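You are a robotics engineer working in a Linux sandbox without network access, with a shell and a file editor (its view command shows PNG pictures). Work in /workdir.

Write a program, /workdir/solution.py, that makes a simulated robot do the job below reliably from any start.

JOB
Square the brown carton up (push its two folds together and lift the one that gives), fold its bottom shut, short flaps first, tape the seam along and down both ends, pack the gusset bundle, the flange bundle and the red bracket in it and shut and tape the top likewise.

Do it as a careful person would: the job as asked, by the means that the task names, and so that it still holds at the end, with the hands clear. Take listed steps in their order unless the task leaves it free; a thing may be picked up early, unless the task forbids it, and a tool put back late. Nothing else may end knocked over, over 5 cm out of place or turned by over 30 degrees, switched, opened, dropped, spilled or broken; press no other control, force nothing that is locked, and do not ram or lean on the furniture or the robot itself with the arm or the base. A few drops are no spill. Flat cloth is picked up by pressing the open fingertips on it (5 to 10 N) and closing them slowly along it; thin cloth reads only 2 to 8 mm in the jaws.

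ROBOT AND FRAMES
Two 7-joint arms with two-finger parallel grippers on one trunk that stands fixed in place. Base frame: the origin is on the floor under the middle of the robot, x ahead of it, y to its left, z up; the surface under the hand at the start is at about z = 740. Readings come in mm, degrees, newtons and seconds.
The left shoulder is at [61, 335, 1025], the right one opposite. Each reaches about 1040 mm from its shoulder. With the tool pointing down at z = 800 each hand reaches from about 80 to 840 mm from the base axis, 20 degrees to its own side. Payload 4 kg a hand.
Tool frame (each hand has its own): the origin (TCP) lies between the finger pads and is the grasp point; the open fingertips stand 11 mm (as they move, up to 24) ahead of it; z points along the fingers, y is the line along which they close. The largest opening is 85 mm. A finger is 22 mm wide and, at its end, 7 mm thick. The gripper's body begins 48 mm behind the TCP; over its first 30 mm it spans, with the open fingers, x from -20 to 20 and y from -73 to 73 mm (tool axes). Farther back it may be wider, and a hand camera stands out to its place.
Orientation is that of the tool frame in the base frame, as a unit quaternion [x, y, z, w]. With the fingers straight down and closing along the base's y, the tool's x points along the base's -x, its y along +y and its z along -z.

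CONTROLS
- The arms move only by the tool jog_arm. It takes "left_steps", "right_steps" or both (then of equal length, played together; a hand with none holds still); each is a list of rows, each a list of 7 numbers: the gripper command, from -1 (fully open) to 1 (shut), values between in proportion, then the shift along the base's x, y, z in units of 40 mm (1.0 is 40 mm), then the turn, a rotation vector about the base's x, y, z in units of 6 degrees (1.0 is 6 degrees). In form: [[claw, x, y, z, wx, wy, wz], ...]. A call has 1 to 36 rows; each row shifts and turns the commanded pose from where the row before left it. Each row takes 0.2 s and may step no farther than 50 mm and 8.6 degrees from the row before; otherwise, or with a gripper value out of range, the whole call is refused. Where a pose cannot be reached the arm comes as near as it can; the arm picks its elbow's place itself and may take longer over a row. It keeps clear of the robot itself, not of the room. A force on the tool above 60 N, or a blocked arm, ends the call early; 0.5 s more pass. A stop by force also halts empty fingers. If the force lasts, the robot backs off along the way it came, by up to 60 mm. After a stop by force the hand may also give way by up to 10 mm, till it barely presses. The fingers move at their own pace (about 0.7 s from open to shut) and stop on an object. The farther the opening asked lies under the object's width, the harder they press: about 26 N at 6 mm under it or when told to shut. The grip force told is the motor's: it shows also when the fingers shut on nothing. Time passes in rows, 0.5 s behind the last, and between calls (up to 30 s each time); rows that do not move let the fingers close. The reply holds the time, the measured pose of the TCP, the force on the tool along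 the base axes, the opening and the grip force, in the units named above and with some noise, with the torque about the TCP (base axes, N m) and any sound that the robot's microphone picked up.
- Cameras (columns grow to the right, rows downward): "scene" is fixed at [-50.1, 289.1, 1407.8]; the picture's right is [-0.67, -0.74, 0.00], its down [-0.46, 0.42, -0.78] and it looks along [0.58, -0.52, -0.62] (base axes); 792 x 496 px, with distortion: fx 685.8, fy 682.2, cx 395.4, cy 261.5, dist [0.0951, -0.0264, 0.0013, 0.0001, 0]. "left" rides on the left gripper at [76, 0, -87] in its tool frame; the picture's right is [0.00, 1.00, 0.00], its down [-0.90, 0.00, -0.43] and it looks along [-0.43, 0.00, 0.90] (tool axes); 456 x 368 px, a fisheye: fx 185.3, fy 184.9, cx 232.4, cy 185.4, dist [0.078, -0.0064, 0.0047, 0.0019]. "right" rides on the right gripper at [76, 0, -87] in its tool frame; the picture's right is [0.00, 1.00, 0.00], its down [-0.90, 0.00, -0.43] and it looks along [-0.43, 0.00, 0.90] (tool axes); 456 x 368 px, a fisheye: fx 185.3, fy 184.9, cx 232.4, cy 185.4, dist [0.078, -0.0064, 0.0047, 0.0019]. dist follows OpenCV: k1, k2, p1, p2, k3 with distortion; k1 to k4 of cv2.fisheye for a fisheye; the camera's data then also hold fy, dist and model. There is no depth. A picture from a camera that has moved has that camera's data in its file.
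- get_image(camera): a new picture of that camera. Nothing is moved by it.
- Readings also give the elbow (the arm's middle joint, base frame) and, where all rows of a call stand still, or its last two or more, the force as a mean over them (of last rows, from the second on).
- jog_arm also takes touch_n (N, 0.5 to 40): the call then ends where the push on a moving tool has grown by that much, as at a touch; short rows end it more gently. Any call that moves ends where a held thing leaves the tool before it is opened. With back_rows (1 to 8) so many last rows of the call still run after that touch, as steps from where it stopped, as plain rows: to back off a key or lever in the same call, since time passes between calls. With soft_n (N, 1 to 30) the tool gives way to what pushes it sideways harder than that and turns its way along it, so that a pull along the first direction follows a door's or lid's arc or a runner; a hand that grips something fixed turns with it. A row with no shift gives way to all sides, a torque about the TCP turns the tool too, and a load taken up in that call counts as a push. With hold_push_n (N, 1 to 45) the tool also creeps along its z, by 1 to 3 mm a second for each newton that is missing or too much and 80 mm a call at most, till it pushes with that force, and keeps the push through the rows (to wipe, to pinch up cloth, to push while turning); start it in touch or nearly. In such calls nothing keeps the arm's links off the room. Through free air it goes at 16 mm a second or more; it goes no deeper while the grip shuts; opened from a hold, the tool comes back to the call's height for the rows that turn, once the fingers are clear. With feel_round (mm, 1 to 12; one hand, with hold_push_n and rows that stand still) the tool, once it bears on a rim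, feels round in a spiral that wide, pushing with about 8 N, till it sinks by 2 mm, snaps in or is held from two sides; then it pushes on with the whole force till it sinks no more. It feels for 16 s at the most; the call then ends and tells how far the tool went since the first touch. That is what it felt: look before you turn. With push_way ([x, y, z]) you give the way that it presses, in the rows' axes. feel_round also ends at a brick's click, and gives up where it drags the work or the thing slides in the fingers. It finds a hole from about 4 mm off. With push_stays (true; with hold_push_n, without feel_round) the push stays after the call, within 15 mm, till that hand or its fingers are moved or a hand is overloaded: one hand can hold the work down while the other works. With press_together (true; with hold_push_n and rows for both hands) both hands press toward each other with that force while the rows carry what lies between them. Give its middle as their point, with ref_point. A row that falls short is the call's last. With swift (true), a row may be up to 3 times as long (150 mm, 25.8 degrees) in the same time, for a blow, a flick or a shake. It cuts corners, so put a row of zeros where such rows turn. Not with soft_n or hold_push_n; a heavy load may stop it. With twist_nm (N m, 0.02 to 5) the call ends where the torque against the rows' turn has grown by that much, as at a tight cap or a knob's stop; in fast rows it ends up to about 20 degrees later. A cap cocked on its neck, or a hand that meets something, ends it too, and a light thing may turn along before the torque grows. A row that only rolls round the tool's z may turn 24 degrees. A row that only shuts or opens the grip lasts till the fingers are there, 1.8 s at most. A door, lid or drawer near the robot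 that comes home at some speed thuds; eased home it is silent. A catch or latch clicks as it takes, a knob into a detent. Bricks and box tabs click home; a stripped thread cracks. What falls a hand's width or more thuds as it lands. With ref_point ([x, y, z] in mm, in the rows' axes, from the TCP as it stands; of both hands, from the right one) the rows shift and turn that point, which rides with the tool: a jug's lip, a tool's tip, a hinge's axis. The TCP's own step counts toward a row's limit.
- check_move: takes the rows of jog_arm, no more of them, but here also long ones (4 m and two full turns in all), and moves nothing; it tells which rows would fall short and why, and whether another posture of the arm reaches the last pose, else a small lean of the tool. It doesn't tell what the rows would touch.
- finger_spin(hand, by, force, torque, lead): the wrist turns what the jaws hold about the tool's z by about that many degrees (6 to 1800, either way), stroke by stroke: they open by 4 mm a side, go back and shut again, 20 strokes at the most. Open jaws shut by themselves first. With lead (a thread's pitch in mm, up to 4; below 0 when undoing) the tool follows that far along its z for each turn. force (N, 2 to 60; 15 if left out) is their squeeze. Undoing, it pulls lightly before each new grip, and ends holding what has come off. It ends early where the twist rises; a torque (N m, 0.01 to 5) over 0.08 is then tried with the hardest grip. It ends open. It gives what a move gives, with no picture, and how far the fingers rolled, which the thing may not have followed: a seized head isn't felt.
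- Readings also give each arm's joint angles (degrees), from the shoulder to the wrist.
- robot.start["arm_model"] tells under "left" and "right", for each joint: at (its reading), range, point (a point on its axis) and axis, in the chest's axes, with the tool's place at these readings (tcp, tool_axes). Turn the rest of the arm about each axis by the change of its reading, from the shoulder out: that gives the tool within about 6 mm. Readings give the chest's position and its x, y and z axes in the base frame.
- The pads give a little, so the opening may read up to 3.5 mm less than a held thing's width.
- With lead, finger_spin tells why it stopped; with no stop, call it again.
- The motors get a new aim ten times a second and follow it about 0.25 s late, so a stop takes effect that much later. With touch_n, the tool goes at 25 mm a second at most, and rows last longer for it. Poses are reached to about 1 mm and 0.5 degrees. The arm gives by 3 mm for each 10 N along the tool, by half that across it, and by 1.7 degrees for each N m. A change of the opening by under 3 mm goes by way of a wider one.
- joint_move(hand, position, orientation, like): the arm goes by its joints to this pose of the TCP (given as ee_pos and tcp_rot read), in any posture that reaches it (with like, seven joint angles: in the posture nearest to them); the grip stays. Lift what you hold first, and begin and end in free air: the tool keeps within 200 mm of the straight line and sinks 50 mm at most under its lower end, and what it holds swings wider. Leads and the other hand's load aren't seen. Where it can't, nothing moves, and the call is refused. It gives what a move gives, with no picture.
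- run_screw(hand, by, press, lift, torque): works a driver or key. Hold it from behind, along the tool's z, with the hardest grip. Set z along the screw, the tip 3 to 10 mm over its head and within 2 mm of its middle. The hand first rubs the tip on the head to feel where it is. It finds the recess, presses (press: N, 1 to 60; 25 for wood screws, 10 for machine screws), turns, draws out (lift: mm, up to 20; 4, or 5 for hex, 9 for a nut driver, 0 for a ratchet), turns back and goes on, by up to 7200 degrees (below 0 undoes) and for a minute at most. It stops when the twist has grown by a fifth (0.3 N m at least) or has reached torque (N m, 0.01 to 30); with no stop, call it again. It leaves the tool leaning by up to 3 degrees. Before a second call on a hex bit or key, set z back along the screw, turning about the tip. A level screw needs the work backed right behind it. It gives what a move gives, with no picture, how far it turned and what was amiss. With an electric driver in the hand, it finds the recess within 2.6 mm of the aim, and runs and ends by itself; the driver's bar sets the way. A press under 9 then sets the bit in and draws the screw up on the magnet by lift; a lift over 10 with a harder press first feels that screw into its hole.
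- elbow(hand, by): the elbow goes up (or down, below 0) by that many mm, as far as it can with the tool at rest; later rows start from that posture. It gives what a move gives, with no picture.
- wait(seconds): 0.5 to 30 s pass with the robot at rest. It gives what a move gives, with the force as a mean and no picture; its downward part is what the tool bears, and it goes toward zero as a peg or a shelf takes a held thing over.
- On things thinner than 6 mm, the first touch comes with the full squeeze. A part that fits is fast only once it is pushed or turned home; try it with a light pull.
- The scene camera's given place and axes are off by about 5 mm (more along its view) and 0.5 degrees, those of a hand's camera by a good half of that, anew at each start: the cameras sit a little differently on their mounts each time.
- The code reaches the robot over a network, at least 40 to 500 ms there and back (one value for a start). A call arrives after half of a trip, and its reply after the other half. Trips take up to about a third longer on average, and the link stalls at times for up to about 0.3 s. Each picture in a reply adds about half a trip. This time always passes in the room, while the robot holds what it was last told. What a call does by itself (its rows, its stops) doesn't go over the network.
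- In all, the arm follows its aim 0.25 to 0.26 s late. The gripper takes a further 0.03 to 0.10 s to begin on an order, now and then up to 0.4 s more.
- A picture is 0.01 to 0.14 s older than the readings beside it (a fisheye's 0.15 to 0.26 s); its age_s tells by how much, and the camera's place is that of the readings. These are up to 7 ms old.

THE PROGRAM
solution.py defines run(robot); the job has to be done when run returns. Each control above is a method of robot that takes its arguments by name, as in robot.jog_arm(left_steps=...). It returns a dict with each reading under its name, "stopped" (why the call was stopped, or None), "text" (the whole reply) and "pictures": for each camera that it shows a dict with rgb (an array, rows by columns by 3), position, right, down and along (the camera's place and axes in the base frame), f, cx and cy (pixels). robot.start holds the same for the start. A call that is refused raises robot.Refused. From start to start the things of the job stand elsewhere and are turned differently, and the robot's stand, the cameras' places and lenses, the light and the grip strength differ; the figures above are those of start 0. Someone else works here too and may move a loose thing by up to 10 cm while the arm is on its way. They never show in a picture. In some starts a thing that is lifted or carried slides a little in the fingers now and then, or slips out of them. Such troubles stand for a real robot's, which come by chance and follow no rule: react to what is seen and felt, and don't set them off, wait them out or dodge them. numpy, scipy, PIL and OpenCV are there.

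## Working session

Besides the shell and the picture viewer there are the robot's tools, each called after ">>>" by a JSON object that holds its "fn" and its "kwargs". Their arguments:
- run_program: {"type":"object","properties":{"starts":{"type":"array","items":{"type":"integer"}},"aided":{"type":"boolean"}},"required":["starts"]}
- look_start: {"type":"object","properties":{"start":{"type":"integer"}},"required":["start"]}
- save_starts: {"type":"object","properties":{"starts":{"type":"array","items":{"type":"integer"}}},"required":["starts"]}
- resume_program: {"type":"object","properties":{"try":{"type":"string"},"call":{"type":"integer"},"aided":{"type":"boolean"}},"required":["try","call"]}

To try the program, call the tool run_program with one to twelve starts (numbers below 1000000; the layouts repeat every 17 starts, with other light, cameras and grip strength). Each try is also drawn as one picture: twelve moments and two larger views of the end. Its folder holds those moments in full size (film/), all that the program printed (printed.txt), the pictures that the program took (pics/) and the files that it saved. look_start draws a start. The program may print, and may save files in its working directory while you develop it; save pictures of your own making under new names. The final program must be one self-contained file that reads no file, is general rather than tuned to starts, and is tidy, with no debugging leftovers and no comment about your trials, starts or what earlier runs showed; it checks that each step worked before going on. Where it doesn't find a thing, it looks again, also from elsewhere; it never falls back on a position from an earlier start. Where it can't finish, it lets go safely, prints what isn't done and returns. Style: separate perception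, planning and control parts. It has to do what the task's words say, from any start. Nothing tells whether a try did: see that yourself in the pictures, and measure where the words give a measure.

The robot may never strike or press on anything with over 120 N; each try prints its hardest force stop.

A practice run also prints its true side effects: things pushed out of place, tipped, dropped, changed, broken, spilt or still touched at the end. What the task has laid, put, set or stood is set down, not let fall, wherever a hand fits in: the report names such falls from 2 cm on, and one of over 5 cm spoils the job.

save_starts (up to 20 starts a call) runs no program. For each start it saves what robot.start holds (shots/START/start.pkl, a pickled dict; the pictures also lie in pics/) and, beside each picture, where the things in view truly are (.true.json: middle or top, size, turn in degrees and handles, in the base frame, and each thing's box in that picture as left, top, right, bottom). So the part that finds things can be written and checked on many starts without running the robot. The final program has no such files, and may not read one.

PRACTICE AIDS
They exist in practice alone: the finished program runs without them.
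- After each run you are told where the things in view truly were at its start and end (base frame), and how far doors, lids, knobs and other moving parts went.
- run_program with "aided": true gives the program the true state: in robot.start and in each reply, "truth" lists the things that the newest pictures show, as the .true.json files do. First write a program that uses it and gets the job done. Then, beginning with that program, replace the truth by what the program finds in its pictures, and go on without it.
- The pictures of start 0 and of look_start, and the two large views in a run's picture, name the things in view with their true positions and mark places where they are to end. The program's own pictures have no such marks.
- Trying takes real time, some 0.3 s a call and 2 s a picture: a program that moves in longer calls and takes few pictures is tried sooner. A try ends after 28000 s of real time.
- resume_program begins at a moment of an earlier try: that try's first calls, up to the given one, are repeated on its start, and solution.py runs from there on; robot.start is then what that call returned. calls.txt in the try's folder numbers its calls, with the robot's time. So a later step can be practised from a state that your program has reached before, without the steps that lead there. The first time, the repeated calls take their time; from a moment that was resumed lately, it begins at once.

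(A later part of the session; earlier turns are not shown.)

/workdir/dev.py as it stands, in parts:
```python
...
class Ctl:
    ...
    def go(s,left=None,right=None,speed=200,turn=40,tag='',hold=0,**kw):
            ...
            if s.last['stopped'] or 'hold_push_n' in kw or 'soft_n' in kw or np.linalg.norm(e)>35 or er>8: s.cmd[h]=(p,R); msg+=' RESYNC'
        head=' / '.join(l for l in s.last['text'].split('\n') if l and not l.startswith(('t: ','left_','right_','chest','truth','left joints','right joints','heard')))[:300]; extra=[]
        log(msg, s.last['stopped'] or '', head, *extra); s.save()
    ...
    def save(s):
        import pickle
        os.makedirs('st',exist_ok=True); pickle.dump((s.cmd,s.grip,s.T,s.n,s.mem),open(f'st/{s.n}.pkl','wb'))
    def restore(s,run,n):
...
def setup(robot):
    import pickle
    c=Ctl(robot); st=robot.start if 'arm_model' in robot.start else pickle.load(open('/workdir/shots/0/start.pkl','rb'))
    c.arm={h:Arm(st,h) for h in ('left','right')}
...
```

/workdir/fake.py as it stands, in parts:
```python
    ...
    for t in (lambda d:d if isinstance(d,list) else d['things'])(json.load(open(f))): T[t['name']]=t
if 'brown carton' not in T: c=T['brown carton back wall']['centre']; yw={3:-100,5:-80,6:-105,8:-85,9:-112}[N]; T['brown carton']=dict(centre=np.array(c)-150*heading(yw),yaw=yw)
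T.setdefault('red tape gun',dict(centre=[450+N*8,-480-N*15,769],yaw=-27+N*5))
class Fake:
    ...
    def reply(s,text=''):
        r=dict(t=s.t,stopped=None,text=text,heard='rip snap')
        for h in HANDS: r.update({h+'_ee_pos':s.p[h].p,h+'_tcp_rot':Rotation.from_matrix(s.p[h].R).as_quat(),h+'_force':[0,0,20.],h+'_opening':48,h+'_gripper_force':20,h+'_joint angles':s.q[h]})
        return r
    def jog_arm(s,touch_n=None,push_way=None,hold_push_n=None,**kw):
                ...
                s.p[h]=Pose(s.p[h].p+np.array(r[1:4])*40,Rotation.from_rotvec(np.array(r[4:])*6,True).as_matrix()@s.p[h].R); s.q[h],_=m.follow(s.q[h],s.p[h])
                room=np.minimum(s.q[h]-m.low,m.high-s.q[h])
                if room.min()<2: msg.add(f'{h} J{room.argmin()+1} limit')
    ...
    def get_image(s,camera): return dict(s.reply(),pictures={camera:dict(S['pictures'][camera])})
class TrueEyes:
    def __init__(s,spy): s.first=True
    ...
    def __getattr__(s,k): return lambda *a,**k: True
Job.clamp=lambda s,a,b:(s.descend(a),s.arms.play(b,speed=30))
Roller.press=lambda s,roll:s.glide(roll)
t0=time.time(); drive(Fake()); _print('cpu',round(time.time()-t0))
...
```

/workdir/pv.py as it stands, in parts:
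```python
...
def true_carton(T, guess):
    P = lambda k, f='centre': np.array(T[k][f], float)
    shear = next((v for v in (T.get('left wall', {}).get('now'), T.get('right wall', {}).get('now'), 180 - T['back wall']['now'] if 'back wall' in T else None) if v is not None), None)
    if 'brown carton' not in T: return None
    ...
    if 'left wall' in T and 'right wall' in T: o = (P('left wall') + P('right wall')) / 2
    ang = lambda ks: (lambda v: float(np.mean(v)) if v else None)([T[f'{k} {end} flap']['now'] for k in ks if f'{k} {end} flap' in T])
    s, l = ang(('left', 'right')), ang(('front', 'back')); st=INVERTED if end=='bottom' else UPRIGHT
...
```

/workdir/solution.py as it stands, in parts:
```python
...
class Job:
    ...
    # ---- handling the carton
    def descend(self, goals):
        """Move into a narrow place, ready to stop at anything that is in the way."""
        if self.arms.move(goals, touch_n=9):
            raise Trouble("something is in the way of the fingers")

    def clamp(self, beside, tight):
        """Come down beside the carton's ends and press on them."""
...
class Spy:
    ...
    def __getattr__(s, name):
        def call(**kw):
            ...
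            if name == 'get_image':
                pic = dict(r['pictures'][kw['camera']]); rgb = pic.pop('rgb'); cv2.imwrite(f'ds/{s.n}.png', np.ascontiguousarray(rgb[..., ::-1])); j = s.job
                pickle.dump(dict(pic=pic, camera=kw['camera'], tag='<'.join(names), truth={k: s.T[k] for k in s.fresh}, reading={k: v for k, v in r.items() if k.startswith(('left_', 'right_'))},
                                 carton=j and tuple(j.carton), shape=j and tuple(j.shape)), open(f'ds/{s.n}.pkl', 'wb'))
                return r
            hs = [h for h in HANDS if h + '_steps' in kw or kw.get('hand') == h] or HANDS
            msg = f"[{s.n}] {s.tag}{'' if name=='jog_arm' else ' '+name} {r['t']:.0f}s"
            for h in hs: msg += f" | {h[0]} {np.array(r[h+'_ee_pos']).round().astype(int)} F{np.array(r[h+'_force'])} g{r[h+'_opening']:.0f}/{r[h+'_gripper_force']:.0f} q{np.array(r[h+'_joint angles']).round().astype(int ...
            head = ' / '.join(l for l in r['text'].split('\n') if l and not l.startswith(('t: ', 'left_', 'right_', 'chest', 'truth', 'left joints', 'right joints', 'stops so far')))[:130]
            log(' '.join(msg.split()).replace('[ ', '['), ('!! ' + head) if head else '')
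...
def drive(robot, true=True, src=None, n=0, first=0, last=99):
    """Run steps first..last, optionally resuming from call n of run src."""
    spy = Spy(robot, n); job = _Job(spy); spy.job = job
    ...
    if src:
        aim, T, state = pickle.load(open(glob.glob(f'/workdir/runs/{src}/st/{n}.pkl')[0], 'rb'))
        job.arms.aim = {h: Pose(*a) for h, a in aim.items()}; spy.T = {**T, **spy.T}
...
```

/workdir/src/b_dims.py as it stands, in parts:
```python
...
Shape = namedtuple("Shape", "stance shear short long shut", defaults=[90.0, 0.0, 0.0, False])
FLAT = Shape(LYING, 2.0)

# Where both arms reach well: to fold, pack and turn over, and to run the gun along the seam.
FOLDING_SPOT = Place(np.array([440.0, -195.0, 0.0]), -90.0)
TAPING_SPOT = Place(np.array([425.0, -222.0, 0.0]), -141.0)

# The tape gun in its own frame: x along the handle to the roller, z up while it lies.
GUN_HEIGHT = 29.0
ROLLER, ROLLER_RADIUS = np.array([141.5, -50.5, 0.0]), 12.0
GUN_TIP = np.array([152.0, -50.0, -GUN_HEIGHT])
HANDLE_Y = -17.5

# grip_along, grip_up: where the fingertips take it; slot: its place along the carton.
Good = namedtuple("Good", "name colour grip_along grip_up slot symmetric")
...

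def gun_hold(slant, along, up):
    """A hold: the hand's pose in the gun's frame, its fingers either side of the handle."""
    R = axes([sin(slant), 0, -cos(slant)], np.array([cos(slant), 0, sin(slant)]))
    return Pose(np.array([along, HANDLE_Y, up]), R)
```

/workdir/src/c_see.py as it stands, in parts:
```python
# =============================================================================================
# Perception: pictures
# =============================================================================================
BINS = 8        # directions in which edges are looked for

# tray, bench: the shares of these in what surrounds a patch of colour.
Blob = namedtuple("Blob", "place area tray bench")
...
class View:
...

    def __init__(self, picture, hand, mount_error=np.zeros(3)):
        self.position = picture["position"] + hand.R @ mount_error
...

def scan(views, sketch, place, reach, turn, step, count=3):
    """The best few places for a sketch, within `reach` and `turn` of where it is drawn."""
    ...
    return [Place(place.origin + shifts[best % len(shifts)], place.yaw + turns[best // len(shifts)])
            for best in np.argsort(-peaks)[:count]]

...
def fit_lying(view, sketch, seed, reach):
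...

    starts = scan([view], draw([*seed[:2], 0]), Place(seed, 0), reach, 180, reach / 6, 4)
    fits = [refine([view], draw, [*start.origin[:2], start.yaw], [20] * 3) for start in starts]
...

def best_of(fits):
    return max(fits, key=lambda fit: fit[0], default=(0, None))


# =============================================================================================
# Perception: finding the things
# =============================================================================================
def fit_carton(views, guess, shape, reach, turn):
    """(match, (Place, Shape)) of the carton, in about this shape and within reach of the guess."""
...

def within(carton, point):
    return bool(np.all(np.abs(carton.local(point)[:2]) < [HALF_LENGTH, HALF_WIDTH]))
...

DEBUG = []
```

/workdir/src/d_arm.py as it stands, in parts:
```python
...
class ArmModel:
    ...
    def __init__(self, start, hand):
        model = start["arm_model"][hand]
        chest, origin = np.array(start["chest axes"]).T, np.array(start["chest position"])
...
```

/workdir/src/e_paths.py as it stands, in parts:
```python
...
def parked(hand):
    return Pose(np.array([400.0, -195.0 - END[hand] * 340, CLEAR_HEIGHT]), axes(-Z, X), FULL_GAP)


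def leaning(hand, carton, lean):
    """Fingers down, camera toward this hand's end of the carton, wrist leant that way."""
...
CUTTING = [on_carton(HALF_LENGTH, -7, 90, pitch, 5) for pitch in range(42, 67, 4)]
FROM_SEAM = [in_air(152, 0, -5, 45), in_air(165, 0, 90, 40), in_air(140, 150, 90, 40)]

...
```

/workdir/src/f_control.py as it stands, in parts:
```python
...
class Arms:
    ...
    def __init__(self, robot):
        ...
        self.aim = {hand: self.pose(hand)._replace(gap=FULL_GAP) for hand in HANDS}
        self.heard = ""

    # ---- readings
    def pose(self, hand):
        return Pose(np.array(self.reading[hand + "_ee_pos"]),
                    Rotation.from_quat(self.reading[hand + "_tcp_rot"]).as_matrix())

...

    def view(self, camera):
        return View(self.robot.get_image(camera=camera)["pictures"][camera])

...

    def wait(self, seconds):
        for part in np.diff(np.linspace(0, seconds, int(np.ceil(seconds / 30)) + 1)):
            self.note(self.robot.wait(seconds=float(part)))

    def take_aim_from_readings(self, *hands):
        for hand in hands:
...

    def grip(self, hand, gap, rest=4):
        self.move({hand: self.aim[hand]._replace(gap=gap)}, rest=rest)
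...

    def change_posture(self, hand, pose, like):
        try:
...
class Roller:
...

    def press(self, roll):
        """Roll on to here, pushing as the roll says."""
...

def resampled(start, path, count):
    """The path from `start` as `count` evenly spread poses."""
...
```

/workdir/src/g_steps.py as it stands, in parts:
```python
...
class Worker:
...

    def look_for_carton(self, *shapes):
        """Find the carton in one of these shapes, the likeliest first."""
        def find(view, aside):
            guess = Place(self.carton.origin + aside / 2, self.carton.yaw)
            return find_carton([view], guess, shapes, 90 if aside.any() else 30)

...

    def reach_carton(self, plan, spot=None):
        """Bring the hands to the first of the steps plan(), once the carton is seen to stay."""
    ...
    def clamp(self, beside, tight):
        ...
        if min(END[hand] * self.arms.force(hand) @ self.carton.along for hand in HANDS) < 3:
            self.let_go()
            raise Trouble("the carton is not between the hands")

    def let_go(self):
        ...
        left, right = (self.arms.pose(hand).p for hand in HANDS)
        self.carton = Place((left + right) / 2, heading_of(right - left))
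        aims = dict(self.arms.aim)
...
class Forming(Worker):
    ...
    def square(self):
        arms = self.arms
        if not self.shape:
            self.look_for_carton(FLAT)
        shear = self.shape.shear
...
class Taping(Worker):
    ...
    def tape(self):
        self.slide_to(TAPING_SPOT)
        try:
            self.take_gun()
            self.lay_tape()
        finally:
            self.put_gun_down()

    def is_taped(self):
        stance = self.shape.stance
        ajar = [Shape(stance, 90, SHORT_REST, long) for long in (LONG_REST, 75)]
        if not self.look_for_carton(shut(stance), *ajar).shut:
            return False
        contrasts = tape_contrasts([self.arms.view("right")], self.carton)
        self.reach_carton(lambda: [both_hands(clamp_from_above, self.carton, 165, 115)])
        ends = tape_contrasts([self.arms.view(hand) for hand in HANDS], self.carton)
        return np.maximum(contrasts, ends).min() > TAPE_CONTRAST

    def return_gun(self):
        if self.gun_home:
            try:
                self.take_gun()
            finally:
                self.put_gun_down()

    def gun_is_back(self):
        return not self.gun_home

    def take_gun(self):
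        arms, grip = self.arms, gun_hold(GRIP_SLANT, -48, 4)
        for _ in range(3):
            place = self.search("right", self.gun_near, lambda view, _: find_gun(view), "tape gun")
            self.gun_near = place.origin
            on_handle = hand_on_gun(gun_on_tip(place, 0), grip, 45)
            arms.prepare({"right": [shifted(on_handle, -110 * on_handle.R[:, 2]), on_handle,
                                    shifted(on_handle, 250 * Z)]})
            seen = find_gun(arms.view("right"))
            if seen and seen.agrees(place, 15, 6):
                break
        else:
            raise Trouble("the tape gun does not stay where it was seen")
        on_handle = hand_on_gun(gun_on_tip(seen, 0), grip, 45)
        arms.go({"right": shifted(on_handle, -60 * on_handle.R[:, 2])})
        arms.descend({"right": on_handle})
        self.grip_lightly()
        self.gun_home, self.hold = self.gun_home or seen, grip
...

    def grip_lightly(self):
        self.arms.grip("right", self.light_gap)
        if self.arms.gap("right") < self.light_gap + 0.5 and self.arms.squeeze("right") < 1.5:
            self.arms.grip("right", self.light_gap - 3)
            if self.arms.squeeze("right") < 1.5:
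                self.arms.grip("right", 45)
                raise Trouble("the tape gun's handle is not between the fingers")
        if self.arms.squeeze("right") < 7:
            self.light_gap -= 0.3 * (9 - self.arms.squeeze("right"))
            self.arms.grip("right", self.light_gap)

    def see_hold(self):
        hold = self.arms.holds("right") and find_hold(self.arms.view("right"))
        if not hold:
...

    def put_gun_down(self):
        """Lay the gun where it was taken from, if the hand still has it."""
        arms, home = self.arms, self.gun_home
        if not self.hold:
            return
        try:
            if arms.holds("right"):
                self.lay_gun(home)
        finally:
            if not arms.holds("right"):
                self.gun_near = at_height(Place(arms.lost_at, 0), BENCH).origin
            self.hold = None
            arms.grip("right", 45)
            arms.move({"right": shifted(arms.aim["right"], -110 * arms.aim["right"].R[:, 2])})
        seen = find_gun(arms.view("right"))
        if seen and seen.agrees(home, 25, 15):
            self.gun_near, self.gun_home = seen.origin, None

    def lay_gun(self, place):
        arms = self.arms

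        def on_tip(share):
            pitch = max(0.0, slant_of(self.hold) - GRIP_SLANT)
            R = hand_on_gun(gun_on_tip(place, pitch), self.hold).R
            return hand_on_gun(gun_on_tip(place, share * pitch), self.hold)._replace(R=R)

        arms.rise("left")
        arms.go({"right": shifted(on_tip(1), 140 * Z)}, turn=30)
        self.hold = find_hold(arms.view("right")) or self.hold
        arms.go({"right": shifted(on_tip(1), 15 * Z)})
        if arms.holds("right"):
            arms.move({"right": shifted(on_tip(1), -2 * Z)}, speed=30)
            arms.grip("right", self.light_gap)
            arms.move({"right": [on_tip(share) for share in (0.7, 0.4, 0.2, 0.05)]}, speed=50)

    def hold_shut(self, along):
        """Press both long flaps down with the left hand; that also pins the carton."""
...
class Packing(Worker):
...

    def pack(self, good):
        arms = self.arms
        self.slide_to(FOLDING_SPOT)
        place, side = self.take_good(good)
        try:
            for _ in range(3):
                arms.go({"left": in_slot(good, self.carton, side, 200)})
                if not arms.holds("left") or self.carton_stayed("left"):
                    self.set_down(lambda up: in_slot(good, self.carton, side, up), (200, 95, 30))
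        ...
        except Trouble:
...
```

```bash
cd /workdir; python3 - <<'E'
def sub(path, pairs):
    s=open(path).read()
    for a,b in pairs:
        if isinstance(a,tuple):
            i=s.index(a[0]); j=s.index(a[1],i); s=s[:i]+b+s[j:]
        else:
            assert s.count(a)==1,(path,a,s.count(a)); s=s.replace(a,b)
    open(path,'w').write(s)
open('/workdir/sub.py','w').write('''def sub(path, pairs):
    s=open(path).read()
    for a,b in pairs:
        if isinstance(a,tuple):
            i=s.index(a[0]); j=s.index(a[1],i) if a[1] else len(s); s=s[:i]+b+s[j:]
        else:
            assert s.count(a)==1,(path,a,s.count(a)); s=s.replace(a,b)
    open(path,'w').write(s)
''')
sub('src/b_dims.py',[
("FLAT = Shape(LYING, 2.0)\n",'''FLAT = Shape(LYING, 2.0)
ON_ITS_SIDE = (Shape(LYING, 80), Shape(LYING, 50), Shape(LYING, 25), FLAT)
SQUARE_ENOUGH = 68.0
SHORT_REST, LONG_REST = 90.0, 53.0      # where flaps stay once their creases are set
'''),
("TAPING_SPOT = Place(np.array([425.0, -222.0, 0.0]), -141.0)\n",'''TAPING_SPOT = Place(np.array([425.0, -222.0, 0.0]), -141.0)
TAPING_SWIVEL = 55.0        # with the right elbow out this far, the gun keeps clear of the arm
# Where the search for the gun and for the goods begins.
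GUN_SIDE, GOODS_SIDE = np.array([470.0, -550.0, BENCH]), np.array([500.0, 130.0, BENCH])
'''),
("HANDLE_Y = -17.5\n","HANDLE_Y = -17.5\nGRIP_SLANT = 20.0           # the hand's lean from upright as it takes the handle\n"),
("def gun_hold(slant",'''def shut(stance):
    return Shape(stance, 90.0, 90.0, 90.0, True)


def gun_hold(slant'''),
("    return Pose(np.array([along, HANDLE_Y, up]), R)\n",'''    return Pose(np.array([along, HANDLE_Y, up]), R)


def slant_of(hold):
    return np.degrees(np.arctan2(hold.R[0, 2], -hold.R[2, 2]))
''')])
sub('src/c_see.py',[
(("def fit_carton(","def within("),'''def fit_carton(views, guess, shape, turn):
    """(match, (Place, Shape)) of the carton, in about this shape and near the guess."""
    def read(values):
        return (Place(np.array([*values[:2], shape.stance]), values[2]),
                Shape(shape.stance, *values[3:], shape.shut))

    place = at_height(guess, shape.stance)
    spreads = [20, 20, 10, 3 if shape.shear > 8 else 0.01, *[0.1 if shape.stance == LYING else 8] * 2]
    fits = [read(refine(views, lambda values: carton_sketch(*read(values)),
                        [*start.origin[:2], start.yaw, *shape[1:4]], spreads))
            for start in [place, *scan(views, carton_sketch(place, shape), place, 126, turn, 7)]]
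    return best_of((match(views, carton_sketch(*found)), found) for found in fits)


def find_carton(views, guess, shapes, turn=30):
    """The carton's place and shape, if it is seen in about one of these shapes."""
    fits = []
    for shape in shapes:
        score, found = fit_carton(views, guess, shape, turn)
        # From above, the open carton's rim has the outline of the shut one; tape tells them apart.
        if not shape.shut or shape.stance == LYING or tape_contrasts(views, found[0]).max() > 0.1:
            fits.append((score, found))
            if score > 0.81:
                break
    return sure_of(fits, 0.75)


def find_gun(view):
    """The tape gun as it lies on the bench, found from its red hub."""
    hubs = [blob.place.origin for blob in view.blobs("red", BENCH + 53) if blob.area > 2800]
    return sure_of([fit_lying(view, GUN_SKETCH, hub - 24 * Z, 45) for hub in hubs], 0.85)


def find_hold(view):
    """How the hand that took the picture holds the gun."""
    def draw(values):
        hold = gun_hold(*values)
        R = view.hand.R @ hold.R.T
        return posed(GUN_SKETCH, view.hand.p - R @ hold.p, R)

    fits = [refine([view], draw, [slant, along, 3], [10] * 3)
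            for slant in range(12, 60, 5) for along in (-76, -66, -56, -46)]
    return sure_of([(match([view], draw(values)), gun_hold(*values)) for values in fits], 0.8)


def find_good(good, view, carton, dropped_at=None):
    """Where a good lies outside the carton. One that was dropped may not lie on its broad side."""
    others = [other for other in GOODS if other.colour == good.colour and other != good]
    fits, toppled = [], []
    for blob in view.blobs(good.colour, TRAY_TOP + 18):
        if blob.area < 900 or blob.tray + blob.bench < 0.6 or within(carton, blob.place.origin):
            continue
        seed = at_height(blob.place, TRAY_TOP if blob.tray > blob.bench else BENCH)
        own, *rivals = [best_of(fit_lying(view, sketch, seed.origin, 24)
                                for sketch in GOOD_SKETCHES[each.name]) for each in [good, *others]]
        rival = best_of(rivals)[0]
        if own[0] > rival:
            fits.append(own)
        if dropped_at is not None and rival < 0.88 and blob.area < 5500:
            nearness = 1 - np.linalg.norm(seed.origin - dropped_at) / 200
            toppled.append((nearness, seed.moved(-good.grip_along)))
    return sure_of(fits, 0.87) or sure_of(toppled, 0)


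'''),
("def best_of(fits):\n    return max(fits, key=lambda fit: fit[0], default=(0, None))\n",'''def best_of(fits):
    return max(fits, key=lambda fit: fit[0], default=(0, None))


def sure_of(fits, least):
    score, found = best_of(fits)
    return found if score > least else None
'''),
("def scan(views, sketch, place, reach, turn, step, count=3):","def scan(views, sketch, place, reach, turn, step):"),
("for best in np.argsort(-peaks)[:count]]","for best in np.argsort(-peaks)[:4]]"),
("reach, 180, reach / 6, 4)","reach, 180, reach / 6)"),
("\n\nDEBUG = []\n",""),
("BINS = 8        # directions in which edges are looked for\n","BINS = 8                # directions in which edges are looked for\nTAPE_CONTRAST = 0.035   # the least by which tape is redder than card, even in a glare\n"),
])
sub('src/e_paths.py',[
("axes(-Z, X), FULL_GAP)\n\n\ndef leaning","axes(-Z, X))\n\n\ndef leaning"),
("in_air(140, 150, 90, 40)]","in_air(140, 150, 70, 42)]"),
])
sub('src/f_control.py',[
(("        self.heard = \"\"\n","    # ---- readings"),'''        self.mount_error = {hand: mount_error(robot.start["pictures"][hand], self.pose(hand))
                            for hand in HANDS}
        self.heard = ""
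        self.emptied_over = {}      # the point of the bench over which each hand last lost its load

'''),
(("    def view(self, camera):","    def wait("),'''    def holds(self, hand):
        return self.gap(hand) > 12 and self.squeeze(hand) > 4

    def view(self, hand):
        picture = self.robot.get_image(camera=hand)["pictures"][hand]
        return View(picture, self.pose(hand), self.mount_error[hand])

    def note(self, reading):
        loaded = [hand for hand in HANDS if self.holds(hand)]
        self.reading = reading
        self.heard += " " + str(reading.get("heard") or "")
        for hand in loaded:
            if not self.holds(hand):
                self.emptied_over[hand] = np.array([*self.pose(hand).p[:2], BENCH])

'''),
('''Rotation.from_quat(self.reading[hand + "_tcp_rot"]).as_matrix())''','''Rotation.from_quat(self.reading[hand + "_tcp_rot"]).as_matrix(), self.gap(hand))'''),
(("    def wait(self, seconds):","    def take_aim"),'''    def wait(self, seconds):
        self.note(self.robot.wait(seconds=seconds))

'''),
("    def grip(self, hand, gap, rest=4):",'''    def descend(self, goals):
        """Move into a narrow place, ready to stop at anything that is in the way."""
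        if self.move(goals, touch_n=9):
            raise Trouble("something is in the way of the fingers")

    def grip(self, hand, gap, rest=4):'''),
("    def change_posture(self, hand, pose, like):",'''    def swing_elbow(self, hand, swivel):
        posture = self.model[hand].posture(self.aim[hand], swivel)
        if np.abs(posture - self.joints(hand)).max() > 10:
            self.change_posture(hand, self.aim[hand], posture)

    def change_posture(self, hand, pose, like):'''),
(("    def press(self, roll):","def resampled"),'''    def press(self, *rolls):
        """Roll on through these, pushing as each says."""
        for roll in rolls:
            wanted, normal = np.linalg.norm(roll.push), self.carton.R @ unit(roll.push)
            for _ in range(3):
                self.glide(roll, rest=5, push_way=(-normal).tolist(), hold_push_n=float(wanted))
                if (self.arms.force("right") - self.weight) @ normal > 0.7 * wanted:
                    break


'''),
])
sub('src/g_steps.py',[
(("    def look_for_carton(","    def reach_carton("),'''    def look_for_carton(self, *shapes, hand="right"):
        """Find the carton in one of these shapes, the likeliest first."""
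        def find(view, aside):
            guess = Place(self.carton.origin + aside / 2, self.carton.yaw)
            return find_carton([view], guess, shapes, 90 if aside.any() else 30)

        self.carton, self.shape = self.search(hand, self.carton.origin, find, "carton")
        return self.shape

    def carton_stayed(self, *hands):
        """Look at the carton from where the hands are: is it about where it was thought to be?"""
        before = self.carton
        found = find_carton([self.arms.view(hand) for hand in hands], before, [self.shape])
        if not found:
            self.look_for_carton(self.shape, hand="left" if self.arms.holds("right") else "right")
            return False
        self.carton, self.shape = found[0], self.shape._replace(shear=found[1].shear)
        return self.carton.agrees(before, 15, 6)

'''),
("self.carton = Place((left + right) / 2, heading_of(right - left))","self.carton = at_height(Place((left + right) / 2, heading_of(right - left)), self.shape.stance)"),
("        self.let_go()\n        self.carton = goal\n","        self.let_go()\n"),
(("    def is_taped(self):","    def take_gun(self):"),'''    def is_taped(self):
        """Look at the seam from above and at both ends; where there is a glare, look once more."""
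        def contrasts(*hands):
            return tape_contrasts([self.arms.view(hand) for hand in hands], self.carton)

        self.put_gun_down()
        ajar = [Shape(self.shape.stance, 90, SHORT_REST, long) for long in (LONG_REST, 75)]
        if not self.look_for_carton(shut(self.shape.stance), *ajar).shut:
            return False
        seen = contrasts("right")
        self.reach_carton(lambda: [both_hands(clamp_from_above, self.carton, 165, 115)])
        seen = np.maximum(seen, contrasts(*HANDS))
        if seen.min() < TAPE_CONTRAST:
            self.look_for_carton(self.shape, hand="left")
            seen = np.maximum(seen, contrasts("left"))
        return seen.min() >= TAPE_CONTRAST

    def return_gun(self):
        if not self.gun_is_back():
            self.take_gun()

    def gun_is_back(self):
        self.put_gun_down()
        if self.gun_home:
            self.note_gun(self.look_for_gun())
        return not self.gun_home

    def look_for_gun(self):
        return self.search("right", self.gun_near, lambda view, _: find_gun(view), "tape gun")

    def note_gun(self, place):
        if place:
            self.gun_near = place.origin
            if place.agrees(self.gun_home, 25, 15):
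                self.gun_home = None

'''),
('''        self.slide_to(TAPING_SPOT)
        try:
            self.take_gun()
            self.lay_tape()
        finally:
            self.put_gun_down()
''','''        self.put_gun_down()
        self.slide_to(TAPING_SPOT)
        self.take_gun()
        try:
            self.bring_gun_to_seam()
            self.lay_tape()
        except Trouble:
            self.withdraw()
            raise
'''),
('''            place = self.search("right", self.gun_near, lambda view, _: find_gun(view), "tape gun")
''','''            place = self.look_for_gun()
'''),
(("    def grip_lightly(self):","    def see_hold("),'''    def grip_lightly(self):
        gap = self.light_gap
        for _ in range(3):
            self.arms.grip("right", gap)
            if self.arms.squeeze("right") > 7:
                self.light_gap = gap
                return
            gap -= 0.3 * (9 - self.arms.squeeze("right"))
        self.arms.grip("right", 45)
        raise Trouble("the tape gun's handle is not between the fingers")

'''),
(("    def put_gun_down(self):","    def hold_shut("),'''    def put_gun_down(self):
        """Lay the gun where it was taken from, if the hand still has it."""
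        arms = self.arms
        if not self.hold:
            return

        def on_tip(share):
            pitch = max(0.0, slant_of(self.hold) - GRIP_SLANT)
            R = hand_on_gun(gun_on_tip(self.gun_home, pitch), self.hold).R
            return hand_on_gun(gun_on_tip(self.gun_home, share * pitch), self.hold)._replace(R=R)

        if arms.holds("right"):
            arms.go({"right": shifted(on_tip(1), 140 * Z)}, turn=30)
        if arms.holds("right"):
            self.hold = find_hold(arms.view("right")) or self.hold
            arms.go({"right": shifted(on_tip(1), 15 * Z)})
        if arms.holds("right"):
            arms.move({"right": shifted(on_tip(1), -2 * Z)}, speed=30)
            arms.grip("right", self.light_gap)
            arms.move({"right": [on_tip(share) for share in (0.7, 0.4, 0.2, 0.05)]}, speed=50)
        arms.grip("right", 45)
        self.hold, self.gun_near = None, arms.emptied_over["right"]
        if arms.aim["right"].p[2] < BENCH + 100:
            arms.move({"right": shifted(arms.aim["right"], -110 * arms.aim["right"].R[:, 2])})
            self.note_gun(find_gun(arms.view("right")))

    def withdraw(self):
        """Take the left hand, and the gun, off the carton."""
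        arms = self.arms
        arms.rise("left")
        aim, hold = arms.aim["right"], self.hold
        along, _, up = self.carton.local(aim.p + aim.R @ hold.R.T @ (ROLLER - hold.p))
        away = shifted(aim, np.clip(along / 6, -20, 20) * self.carton.along + 10 * Z)
        arms.move({"right": [away, shifted(away, Z * max(0.0, 110 - up))]})

'''),
("        arms = self.arms\n        self.bring_gun_to_seam()\n","        arms = self.arms\n"),
(("    def pack(self, good):","    def take_good("),'''    def pack(self, good):
        self.slide_to(FOLDING_SPOT)
        place, side = self.take_good(good)

        def in_carton(up):
            return in_slot(good, self.carton, side, up)

        try:
            for _ in range(3):
                self.arms.go({"left": in_carton(200)})
                if self.carton_stayed("left"):
                    break
        except Trouble:
            self.set_down(good, partial(on_good, good, place))
            raise
        self.set_down(good, in_carton)

    def is_packed(self, good):
        self.look_for_carton(Shape(UPRIGHT), hand="left")
        area = area_packed(good.colour, self.arms.view("left"), self.carton)
        if area < self.filled[good.colour] + 600:
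            return False
        self.filled[good.colour] = area
        return True

'''),
(("    def set_down(self, pose_at","class Job("),'''    def set_down(self, good, pose_at):
        """Lower the good through pose_at(height) till it touches, and leave it there."""
        arms = self.arms
        if arms.holds("left"):
            arms.go({"left": pose_at(200)})
        if arms.holds("left"):
            arms.move({"left": [pose_at(95), pose_at(30)]}, speed=80)
        if arms.holds("left"):
            arms.move({"left": pose_at(-8)}, speed=25, touch_n=5)
            arms.move({"left": shifted(arms.aim["left"], Z)._replace(gap=arms.gap("left") + 11)}, rest=4)
        else:
            print(f"The {good.name} has slipped out of the hand.")
            self.dropped[good] = arms.emptied_over["left"]
        arms.move({"left": shifted(arms.aim["left"], -60 * arms.aim["left"].R[:, 2])}, speed=60)
        arms.go({"left": pose_at(200)}, rest=3)


'''),
])
E
cat > src/z_dev.py <<'E'


# ======================================= DEV ==================================================
import pickle, os, glob, sys, traceback, time
np.set_printoptions(precision=1, suppress=True, linewidth=200)
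_LOG = open('log.txt', 'a')
def log(*a): _LOG.write(" ".join(map(str, a)) + "\n"); _LOG.flush()
_print = print
def print(*a): _print(*a); log('PRINT', *a)
def _pack(v):
    if isinstance(v, tuple): return ('T', type(v).__name__, tuple(v))
    if isinstance(v, dict): return ('D', [(_pack(k), _pack(x)) for k, x in v.items()])
    return ('V', v)
def _unpack(v):
    return globals()[v[1]](*v[2]) if v[0] == 'T' else {_unpack(k): _unpack(x) for k, x in v[1]} if v[0] == 'D' else v[1]
class Spy:
    def __init__(s, robot, n=0):
        s.r = robot; s.Refused = robot.Refused; s.start = dict(robot.start); s.n = n; s.T = {}; s.job = None; s.fresh = {}; s.tag = ''
        s.truth(s.start); os.makedirs('st', exist_ok=True); os.makedirs('ds', exist_ok=True)
    def truth(s, r):
        if r.get('truth'): s.fresh = {t['name'].replace('brown carton ', ''): t for t in r['truth']}; s.T.update(s.fresh)
    def save(s):
        j = s.job
        if j: pickle.dump((_pack({k: v for k, v in vars(j.arms).items() if k in ('aim', 'mount_error', 'emptied_over')}), _pack({k: v for k, v in vars(j).items() if k not in ("arms", "steps")})), open(f'st/{s.n}.pkl', 'wb'))
    def __getattr__(s, name):
        def call(**kw):
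            s.save()
            try: r = getattr(s.r, name)(**kw)
            except s.Refused as e: log('REFUSED', name, e); raise
            s.n += 1; s.truth(r)
            names = []; f = sys._getframe(1)
            while f:
                if (hasattr(_Job, f.f_code.co_name) and f.f_code.co_name not in ('attempt', 'perform')) or f.f_code.co_name == 'press': names.append(f.f_code.co_name)
                f = f.f_back
            s.tag = '<'.join(names[:2])
            if name == 'get_image':
                h = kw['camera']; pic = dict(r['pictures'][h]); rgb = pic.pop('rgb'); cv2.imwrite(f'ds/{s.n}.png', np.ascontiguousarray(rgb[..., ::-1])); j = s.job
                pickle.dump(dict(pic=pic, camera=h, tag='<'.join(names), truth=s.fresh, hand=tuple(j.arms.pose(h)), error=j.arms.mount_error[h],
                                 carton=tuple(j.carton), shape=j.shape and tuple(j.shape)), open(f'ds/{s.n}.pkl', 'wb'))
                return r
            hs = [h for h in HANDS if h + '_steps' in kw or kw.get('hand') == h] or HANDS
            msg = f"[{s.n}] {s.tag}{'' if name=='jog_arm' else ' '+name} {r['t']:.0f}s"
            for h in hs: msg += f" | {h[0]} {np.array(r[h+'_ee_pos']).round().astype(int)} F{np.array(r[h+'_force'])} g{r[h+'_opening']:.0f}/{r[h+'_gripper_force']:.0f} q{np.array(r[h+'_joint angles']).round().astype(int)}"
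            head = ' / '.join(l for l in r['text'].split('\n') if l and not l.startswith(('t: ', 'left_', 'right_', 'chest', 'truth', 'left joints', 'right joints', 'stops so far')))[:130]
            log(' '.join(msg.split()).replace('[ ', '['), ('!! ' + head) if head else '')
            return r
        return call
def true_carton(T, guess):
    P = lambda k, f='centre': np.array(T[k][f], float)
    shear = next((v for v in (T.get('left wall', {}).get('now'), T.get('right wall', {}).get('now'), 180 - T['back wall']['now'] if 'back wall' in T else None) if v is not None), None)
    if 'brown carton' not in T: return None
    b = T['brown carton']; yaw = nearest_turn(b['yaw'], guess.yaw, 180)
    if b['tilt'] < 45: return Place(np.array([*b['centre'][:2], BENCH]), yaw), Shape(LYING, 2.0 if shear is None else shear)
    z = b['centre'][2]; end = 'bottom' if z > 830 else 'top'
    sh = 90.0 if shear is None else shear
    if end == 'top': sh = 180 - sh
    o = P('brown carton') + (heading(yaw + 90) * 77 + heading(yaw) * 75 * cos(sh)) * (1 if end == 'bottom' else -1)
    if 'left wall' in T and 'right wall' in T: o = (P('left wall') + P('right wall')) / 2
    ang = lambda ks: (lambda v: float(np.mean(v)) if v else None)([T[f'{k} {end} flap']['now'] for k in ks if f'{k} {end} flap' in T])
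    s, l = ang(('left', 'right')), ang(('front', 'back')); st = INVERTED if end == 'bottom' else UPRIGHT
    return Place(np.array([*o[:2], st]), yaw), Shape(st, sh, 90.0 if s is None else s, 0.0 if l is None else l, bool(l and l > 80))
def true_hold(g, hand):
    o = hand.R.T @ (np.array(g['centre']) - hand.p); h = hand.R.T @ (np.array(g['handles'][0]) - hand.p); d = o - h
    b = np.degrees(np.arctan2(d[2], d[0])); p = -gun_hold(b, 0, 0).R @ o
    return b, p
def _pl(p): return p and f'{p.origin.round().astype(int)} {p.yaw:.1f}'
def watch(spy):
    G = globals(); old = {k: G[k] for k in ('sure_of', 'find_carton', 'find_gun', 'find_hold', 'find_good', 'area_packed', 'tape_contrasts')}; S = []
    def sure_of(fits, least): S.append([round(float(f[0]), 2) for f in sorted(fits, key=lambda f: -f[0])[:2]]); return old['sure_of'](fits, least)
    def err(p, q): return f' ERR {q.local(p.origin).round().astype(int)} {nearest_turn(p.yaw - q.yaw, 0, 180):.1f}' if p else f' TRUE {_pl(q)}'
    def thing(name): g = spy.fresh.get(name); return g and Place(np.array(g['centre'], float), g['yaw'])
    def find_carton(views, guess, shapes, *a):
        S.clear(); r = old['find_carton'](views, guess, shapes, *a); t = true_carton(spy.fresh, r[0] if r else guess)
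        log(f'   @{spy.n} carton', S, r and _pl(r[0]), r and np.round(r[1][1:]).astype(int), (err(r and r[0], t[0]) + f' {np.round(t[1][1:4]).astype(int)}') if t else ''); return r
    def find_gun(view):
        S.clear(); r = old['find_gun'](view); t = thing('red tape gun'); log(f'   @{spy.n} gun', S, _pl(r), err(r, t) + f" tilt {spy.fresh['red tape gun']['tilt']}" if t else ''); return r
    def find_hold(view):
        S.clear(); r = old['find_hold'](view); g = spy.fresh.get('red tape gun')
        log(f'   @{spy.n} hold', S, r and (round(float(slant_of(r)), 1), r.p), ('TRUE %.1f %s' % true_hold(g, view.hand)) if g else ''); return r
    def find_good(good, *a):
        S.clear(); r = old['find_good'](good, *a); t = thing(good.name); log(f'   @{spy.n} {good.name}', S, _pl(r), err(r, t) + f" tilt {spy.fresh[good.name]['tilt']}" if t else ''); return r
    def area_packed(*a): r = old['area_packed'](*a); log(f'   @{spy.n} area', a[0], round(r)); return r
    def tape_contrasts(*a):
        r = old['tape_contrasts'](*a)
        if sys._getframe(1).f_code.co_name == 'contrasts': log(f'   @{spy.n} tape', (r * 100).round().astype(int))
        return r
    G.update({k: v for k, v in locals().items() if k in old})
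_Job = Job
def drive(robot, src=None, n=0, first=0, last=99):
    """Run steps first..last, optionally resuming from call n of run src."""
    spy = Spy(robot, n)
    if src:
        S = pickle.load(open('/workdir/shots/0/start.pkl', 'rb')); spy.start.setdefault('arm_model', S['arm_model']); spy.start['pictures'] = S['pictures']
        globals()['mount_error'] = lambda *a: np.zeros(3)
    job = _Job(spy); spy.job = job; watch(spy); log('mount', job.arms.mount_error)
    if src:
        a, j = pickle.load(open(glob.glob(f'/workdir/runs/{src}/st/{n}.pkl')[0], 'rb'))
        vars(job.arms).update(_unpack(a)); vars(job).update(_unpack(j))
    steps = job.steps()
    def wrap(i, step):
        def go():
            log(f'=== step {i} {step.name} from call {spy.n}'); step.act()
        return step._replace(act=go)
    job.steps = lambda: [wrap(i, s) for i, s in enumerate(steps) if first <= i <= last]
    class J(_Job):
        def __new__(cls, robot): return job
    globals()['Job'] = J
    try: _run(spy)
    except Exception: log(traceback.format_exc()); raise
    finally: spy.save(); globals()['Job'] = _Job
_run = run
E
python3 - <<'E'
s=open('/workdir/fake.py').read()
a=s.index('class TrueEyes:'); b=s.index('Job.clamp=')
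s=s[:a]+'''FIRST=[1]
def find_carton(views,guess,shapes,*a):
    if FIRST: FIRST.pop(); b=T['brown carton']; return Place(np.array([*b['centre'][:2],740.]),b['yaw']),FLAT
    return at_height(guess,shapes[0].stance),shapes[0]
def find_gun(view): g=T['red tape gun']; return Place(np.array(g['centre'],float),g['yaw'])
def find_hold(view): return gun_hold(44,-55,1)
def find_good(good,*a): g=T[good.name]; return Place(np.array([*g['centre'][:2],745.]),g['yaw'])
AR=[0]
def area_packed(*a): AR[0]+=3000; return AR[0]
def tape_contrasts(*a): return np.ones(17)
def mount_error(*a): return np.zeros(3)
class View:
    def __init__(s,p,h,e): s.hand=h
'''+s[b:]
s=s.replace("Job.clamp=lambda s,a,b:(s.descend(a),s.arms.play(b,speed=30))","Job.clamp=lambda s,a,b:(s.arms.descend(a),s.arms.play(b,speed=30))").replace("Roller.press=lambda s,roll:s.glide(roll)","Roller.press=lambda s,*rolls:[s.glide(r) for r in rolls]")
s=s.replace("h+'_opening':48,h+'_gripper_force':20","h+'_opening':max(s.g[h],22),h+'_gripper_force':20*(s.g[h]<22)")
s=s.replace("                room=np.minimum","                s.g[h]=(1-r[0])*42.5; room=np.minimum")
open('/workdir/fake.py','w').write(s)
E
./build.sh t.py && time ./fakeall.sh 0 1 2 3
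```

```text
#0 18 The carton is packed, shut and t cpu 18 
[346] 877s | l [534 -85 1075] F[0. 0. 20.] g55/0 q[31 41 -18
#1 15 The carton is packed, shut and t cpu 17 
[344] 855s | l [534 -85 1075] F[0. 0. 20.] g55/0 q[26 43 -34
#2 17 The carton is packed, shut and t cpu 18 
[346] 879s | l [534 -85 1075] F[0. 0. 20.] g55/0 q[26 43 -33
#3 16 The carton is packed, shut and t cpu 20 
[13] square 38s | l [378 -128 765] q[-1 72 -53 109 -23 1 -74] | r [354 -268 877] q[24 45 -27 105 40 87 -174] !! right J7 limit
[14] square 40s | r [351 -283 925] q[21 38 -28 106 38 91 -169] !! right J7 limit
[345] 870s | l [534 -85 1075] F[0. 0. 20.] g55/0 q[33 41 -11
real	0m40.834s
user	1m6.106s
sys	0m1.138s
```

```bash
cd /workdir; python3 - <<'E'
from sub import sub
sub('src/g_steps.py',[
("        self.put_gun_down()\n        self.slide_to(TAPING_SPOT)\n","        self.slide_to(TAPING_SPOT)\n"),
("            self.withdraw()\n            raise\n","            self.withdraw()\n            raise\n        self.put_gun_down()\n"),
("        self.put_gun_down()\n        ajar =","        ajar ="),
("            self.take_gun()\n\n    def gun_is_back(self):\n        self.put_gun_down()\n","            self.take_gun()\n            self.put_gun_down()\n\n    def gun_is_back(self):\n"),
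("    def attempt(self, step, part):\n        try:\n","    def attempt(self, step, part):\n        \"\"\"Run a part of a step, once the gun is out of the hand. Trouble ends with the hands up.\"\"\"\n        try:\n            self.put_gun_down()\n"),
])
E
./build.sh t.py && time ./fakeall.sh 4 5 6 7 8 9 10 11 12 13 14 15 16 | grep -v "^\[3[0-9][0-9]\] [0-9]*s"
```

```text
#4 15 The carton is packed, shut and t cpu 20 
#5 16 The carton is packed, shut and t cpu 18 
#6 14 The carton is packed, shut and t cpu 20 
#7 13 The carton is packed, shut and t cpu 21 
#8 13 The carton is packed, shut and t cpu 19 
[31] search<look_for_carton 85s | l [440 -24 1075] q[-33 58 -63 116 -76 41 -118] | r [440 -366 1075] q[-42 47 0 91 -55 117 -123] !! right J6 limit
#9 13 The carton is packed, shut and t cpu 20 
[15] search<look_for_carton 44s | l [450 -100 1075] q[-1 40 -47 76 -23 63 -94] | r [380 -273 1075] q[17 32 -28 83 33 116 -158] !! right J6 limit
#10 19 The carton is packed, shut and t cpu 18 
#11 15 The carton is packed, shut and t cpu 17 
#12 19 The carton is packed, shut and t cpu 16 
#13 14 The carton is packed, shut and t cpu 16 
#14 18 The carton is packed, shut and t cpu 18 
#15 16 The carton is packed, shut and t cpu 17 
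#16 19 The carton is packed, shut and t cpu 14 
[14] square 43s | l [395 -169 765] q[1 78 -59 94 24 19 -114] | r [349 -303 877] q[16 45 -28 106 39 87 -176] !! right J7 limit
[15] square 46s | r [344 -317 925] q[14 38 -29 107 37 91 -171] !! right J7 limit
real	2m11.099s
user	3m23.044s
sys	0m3.703s
```

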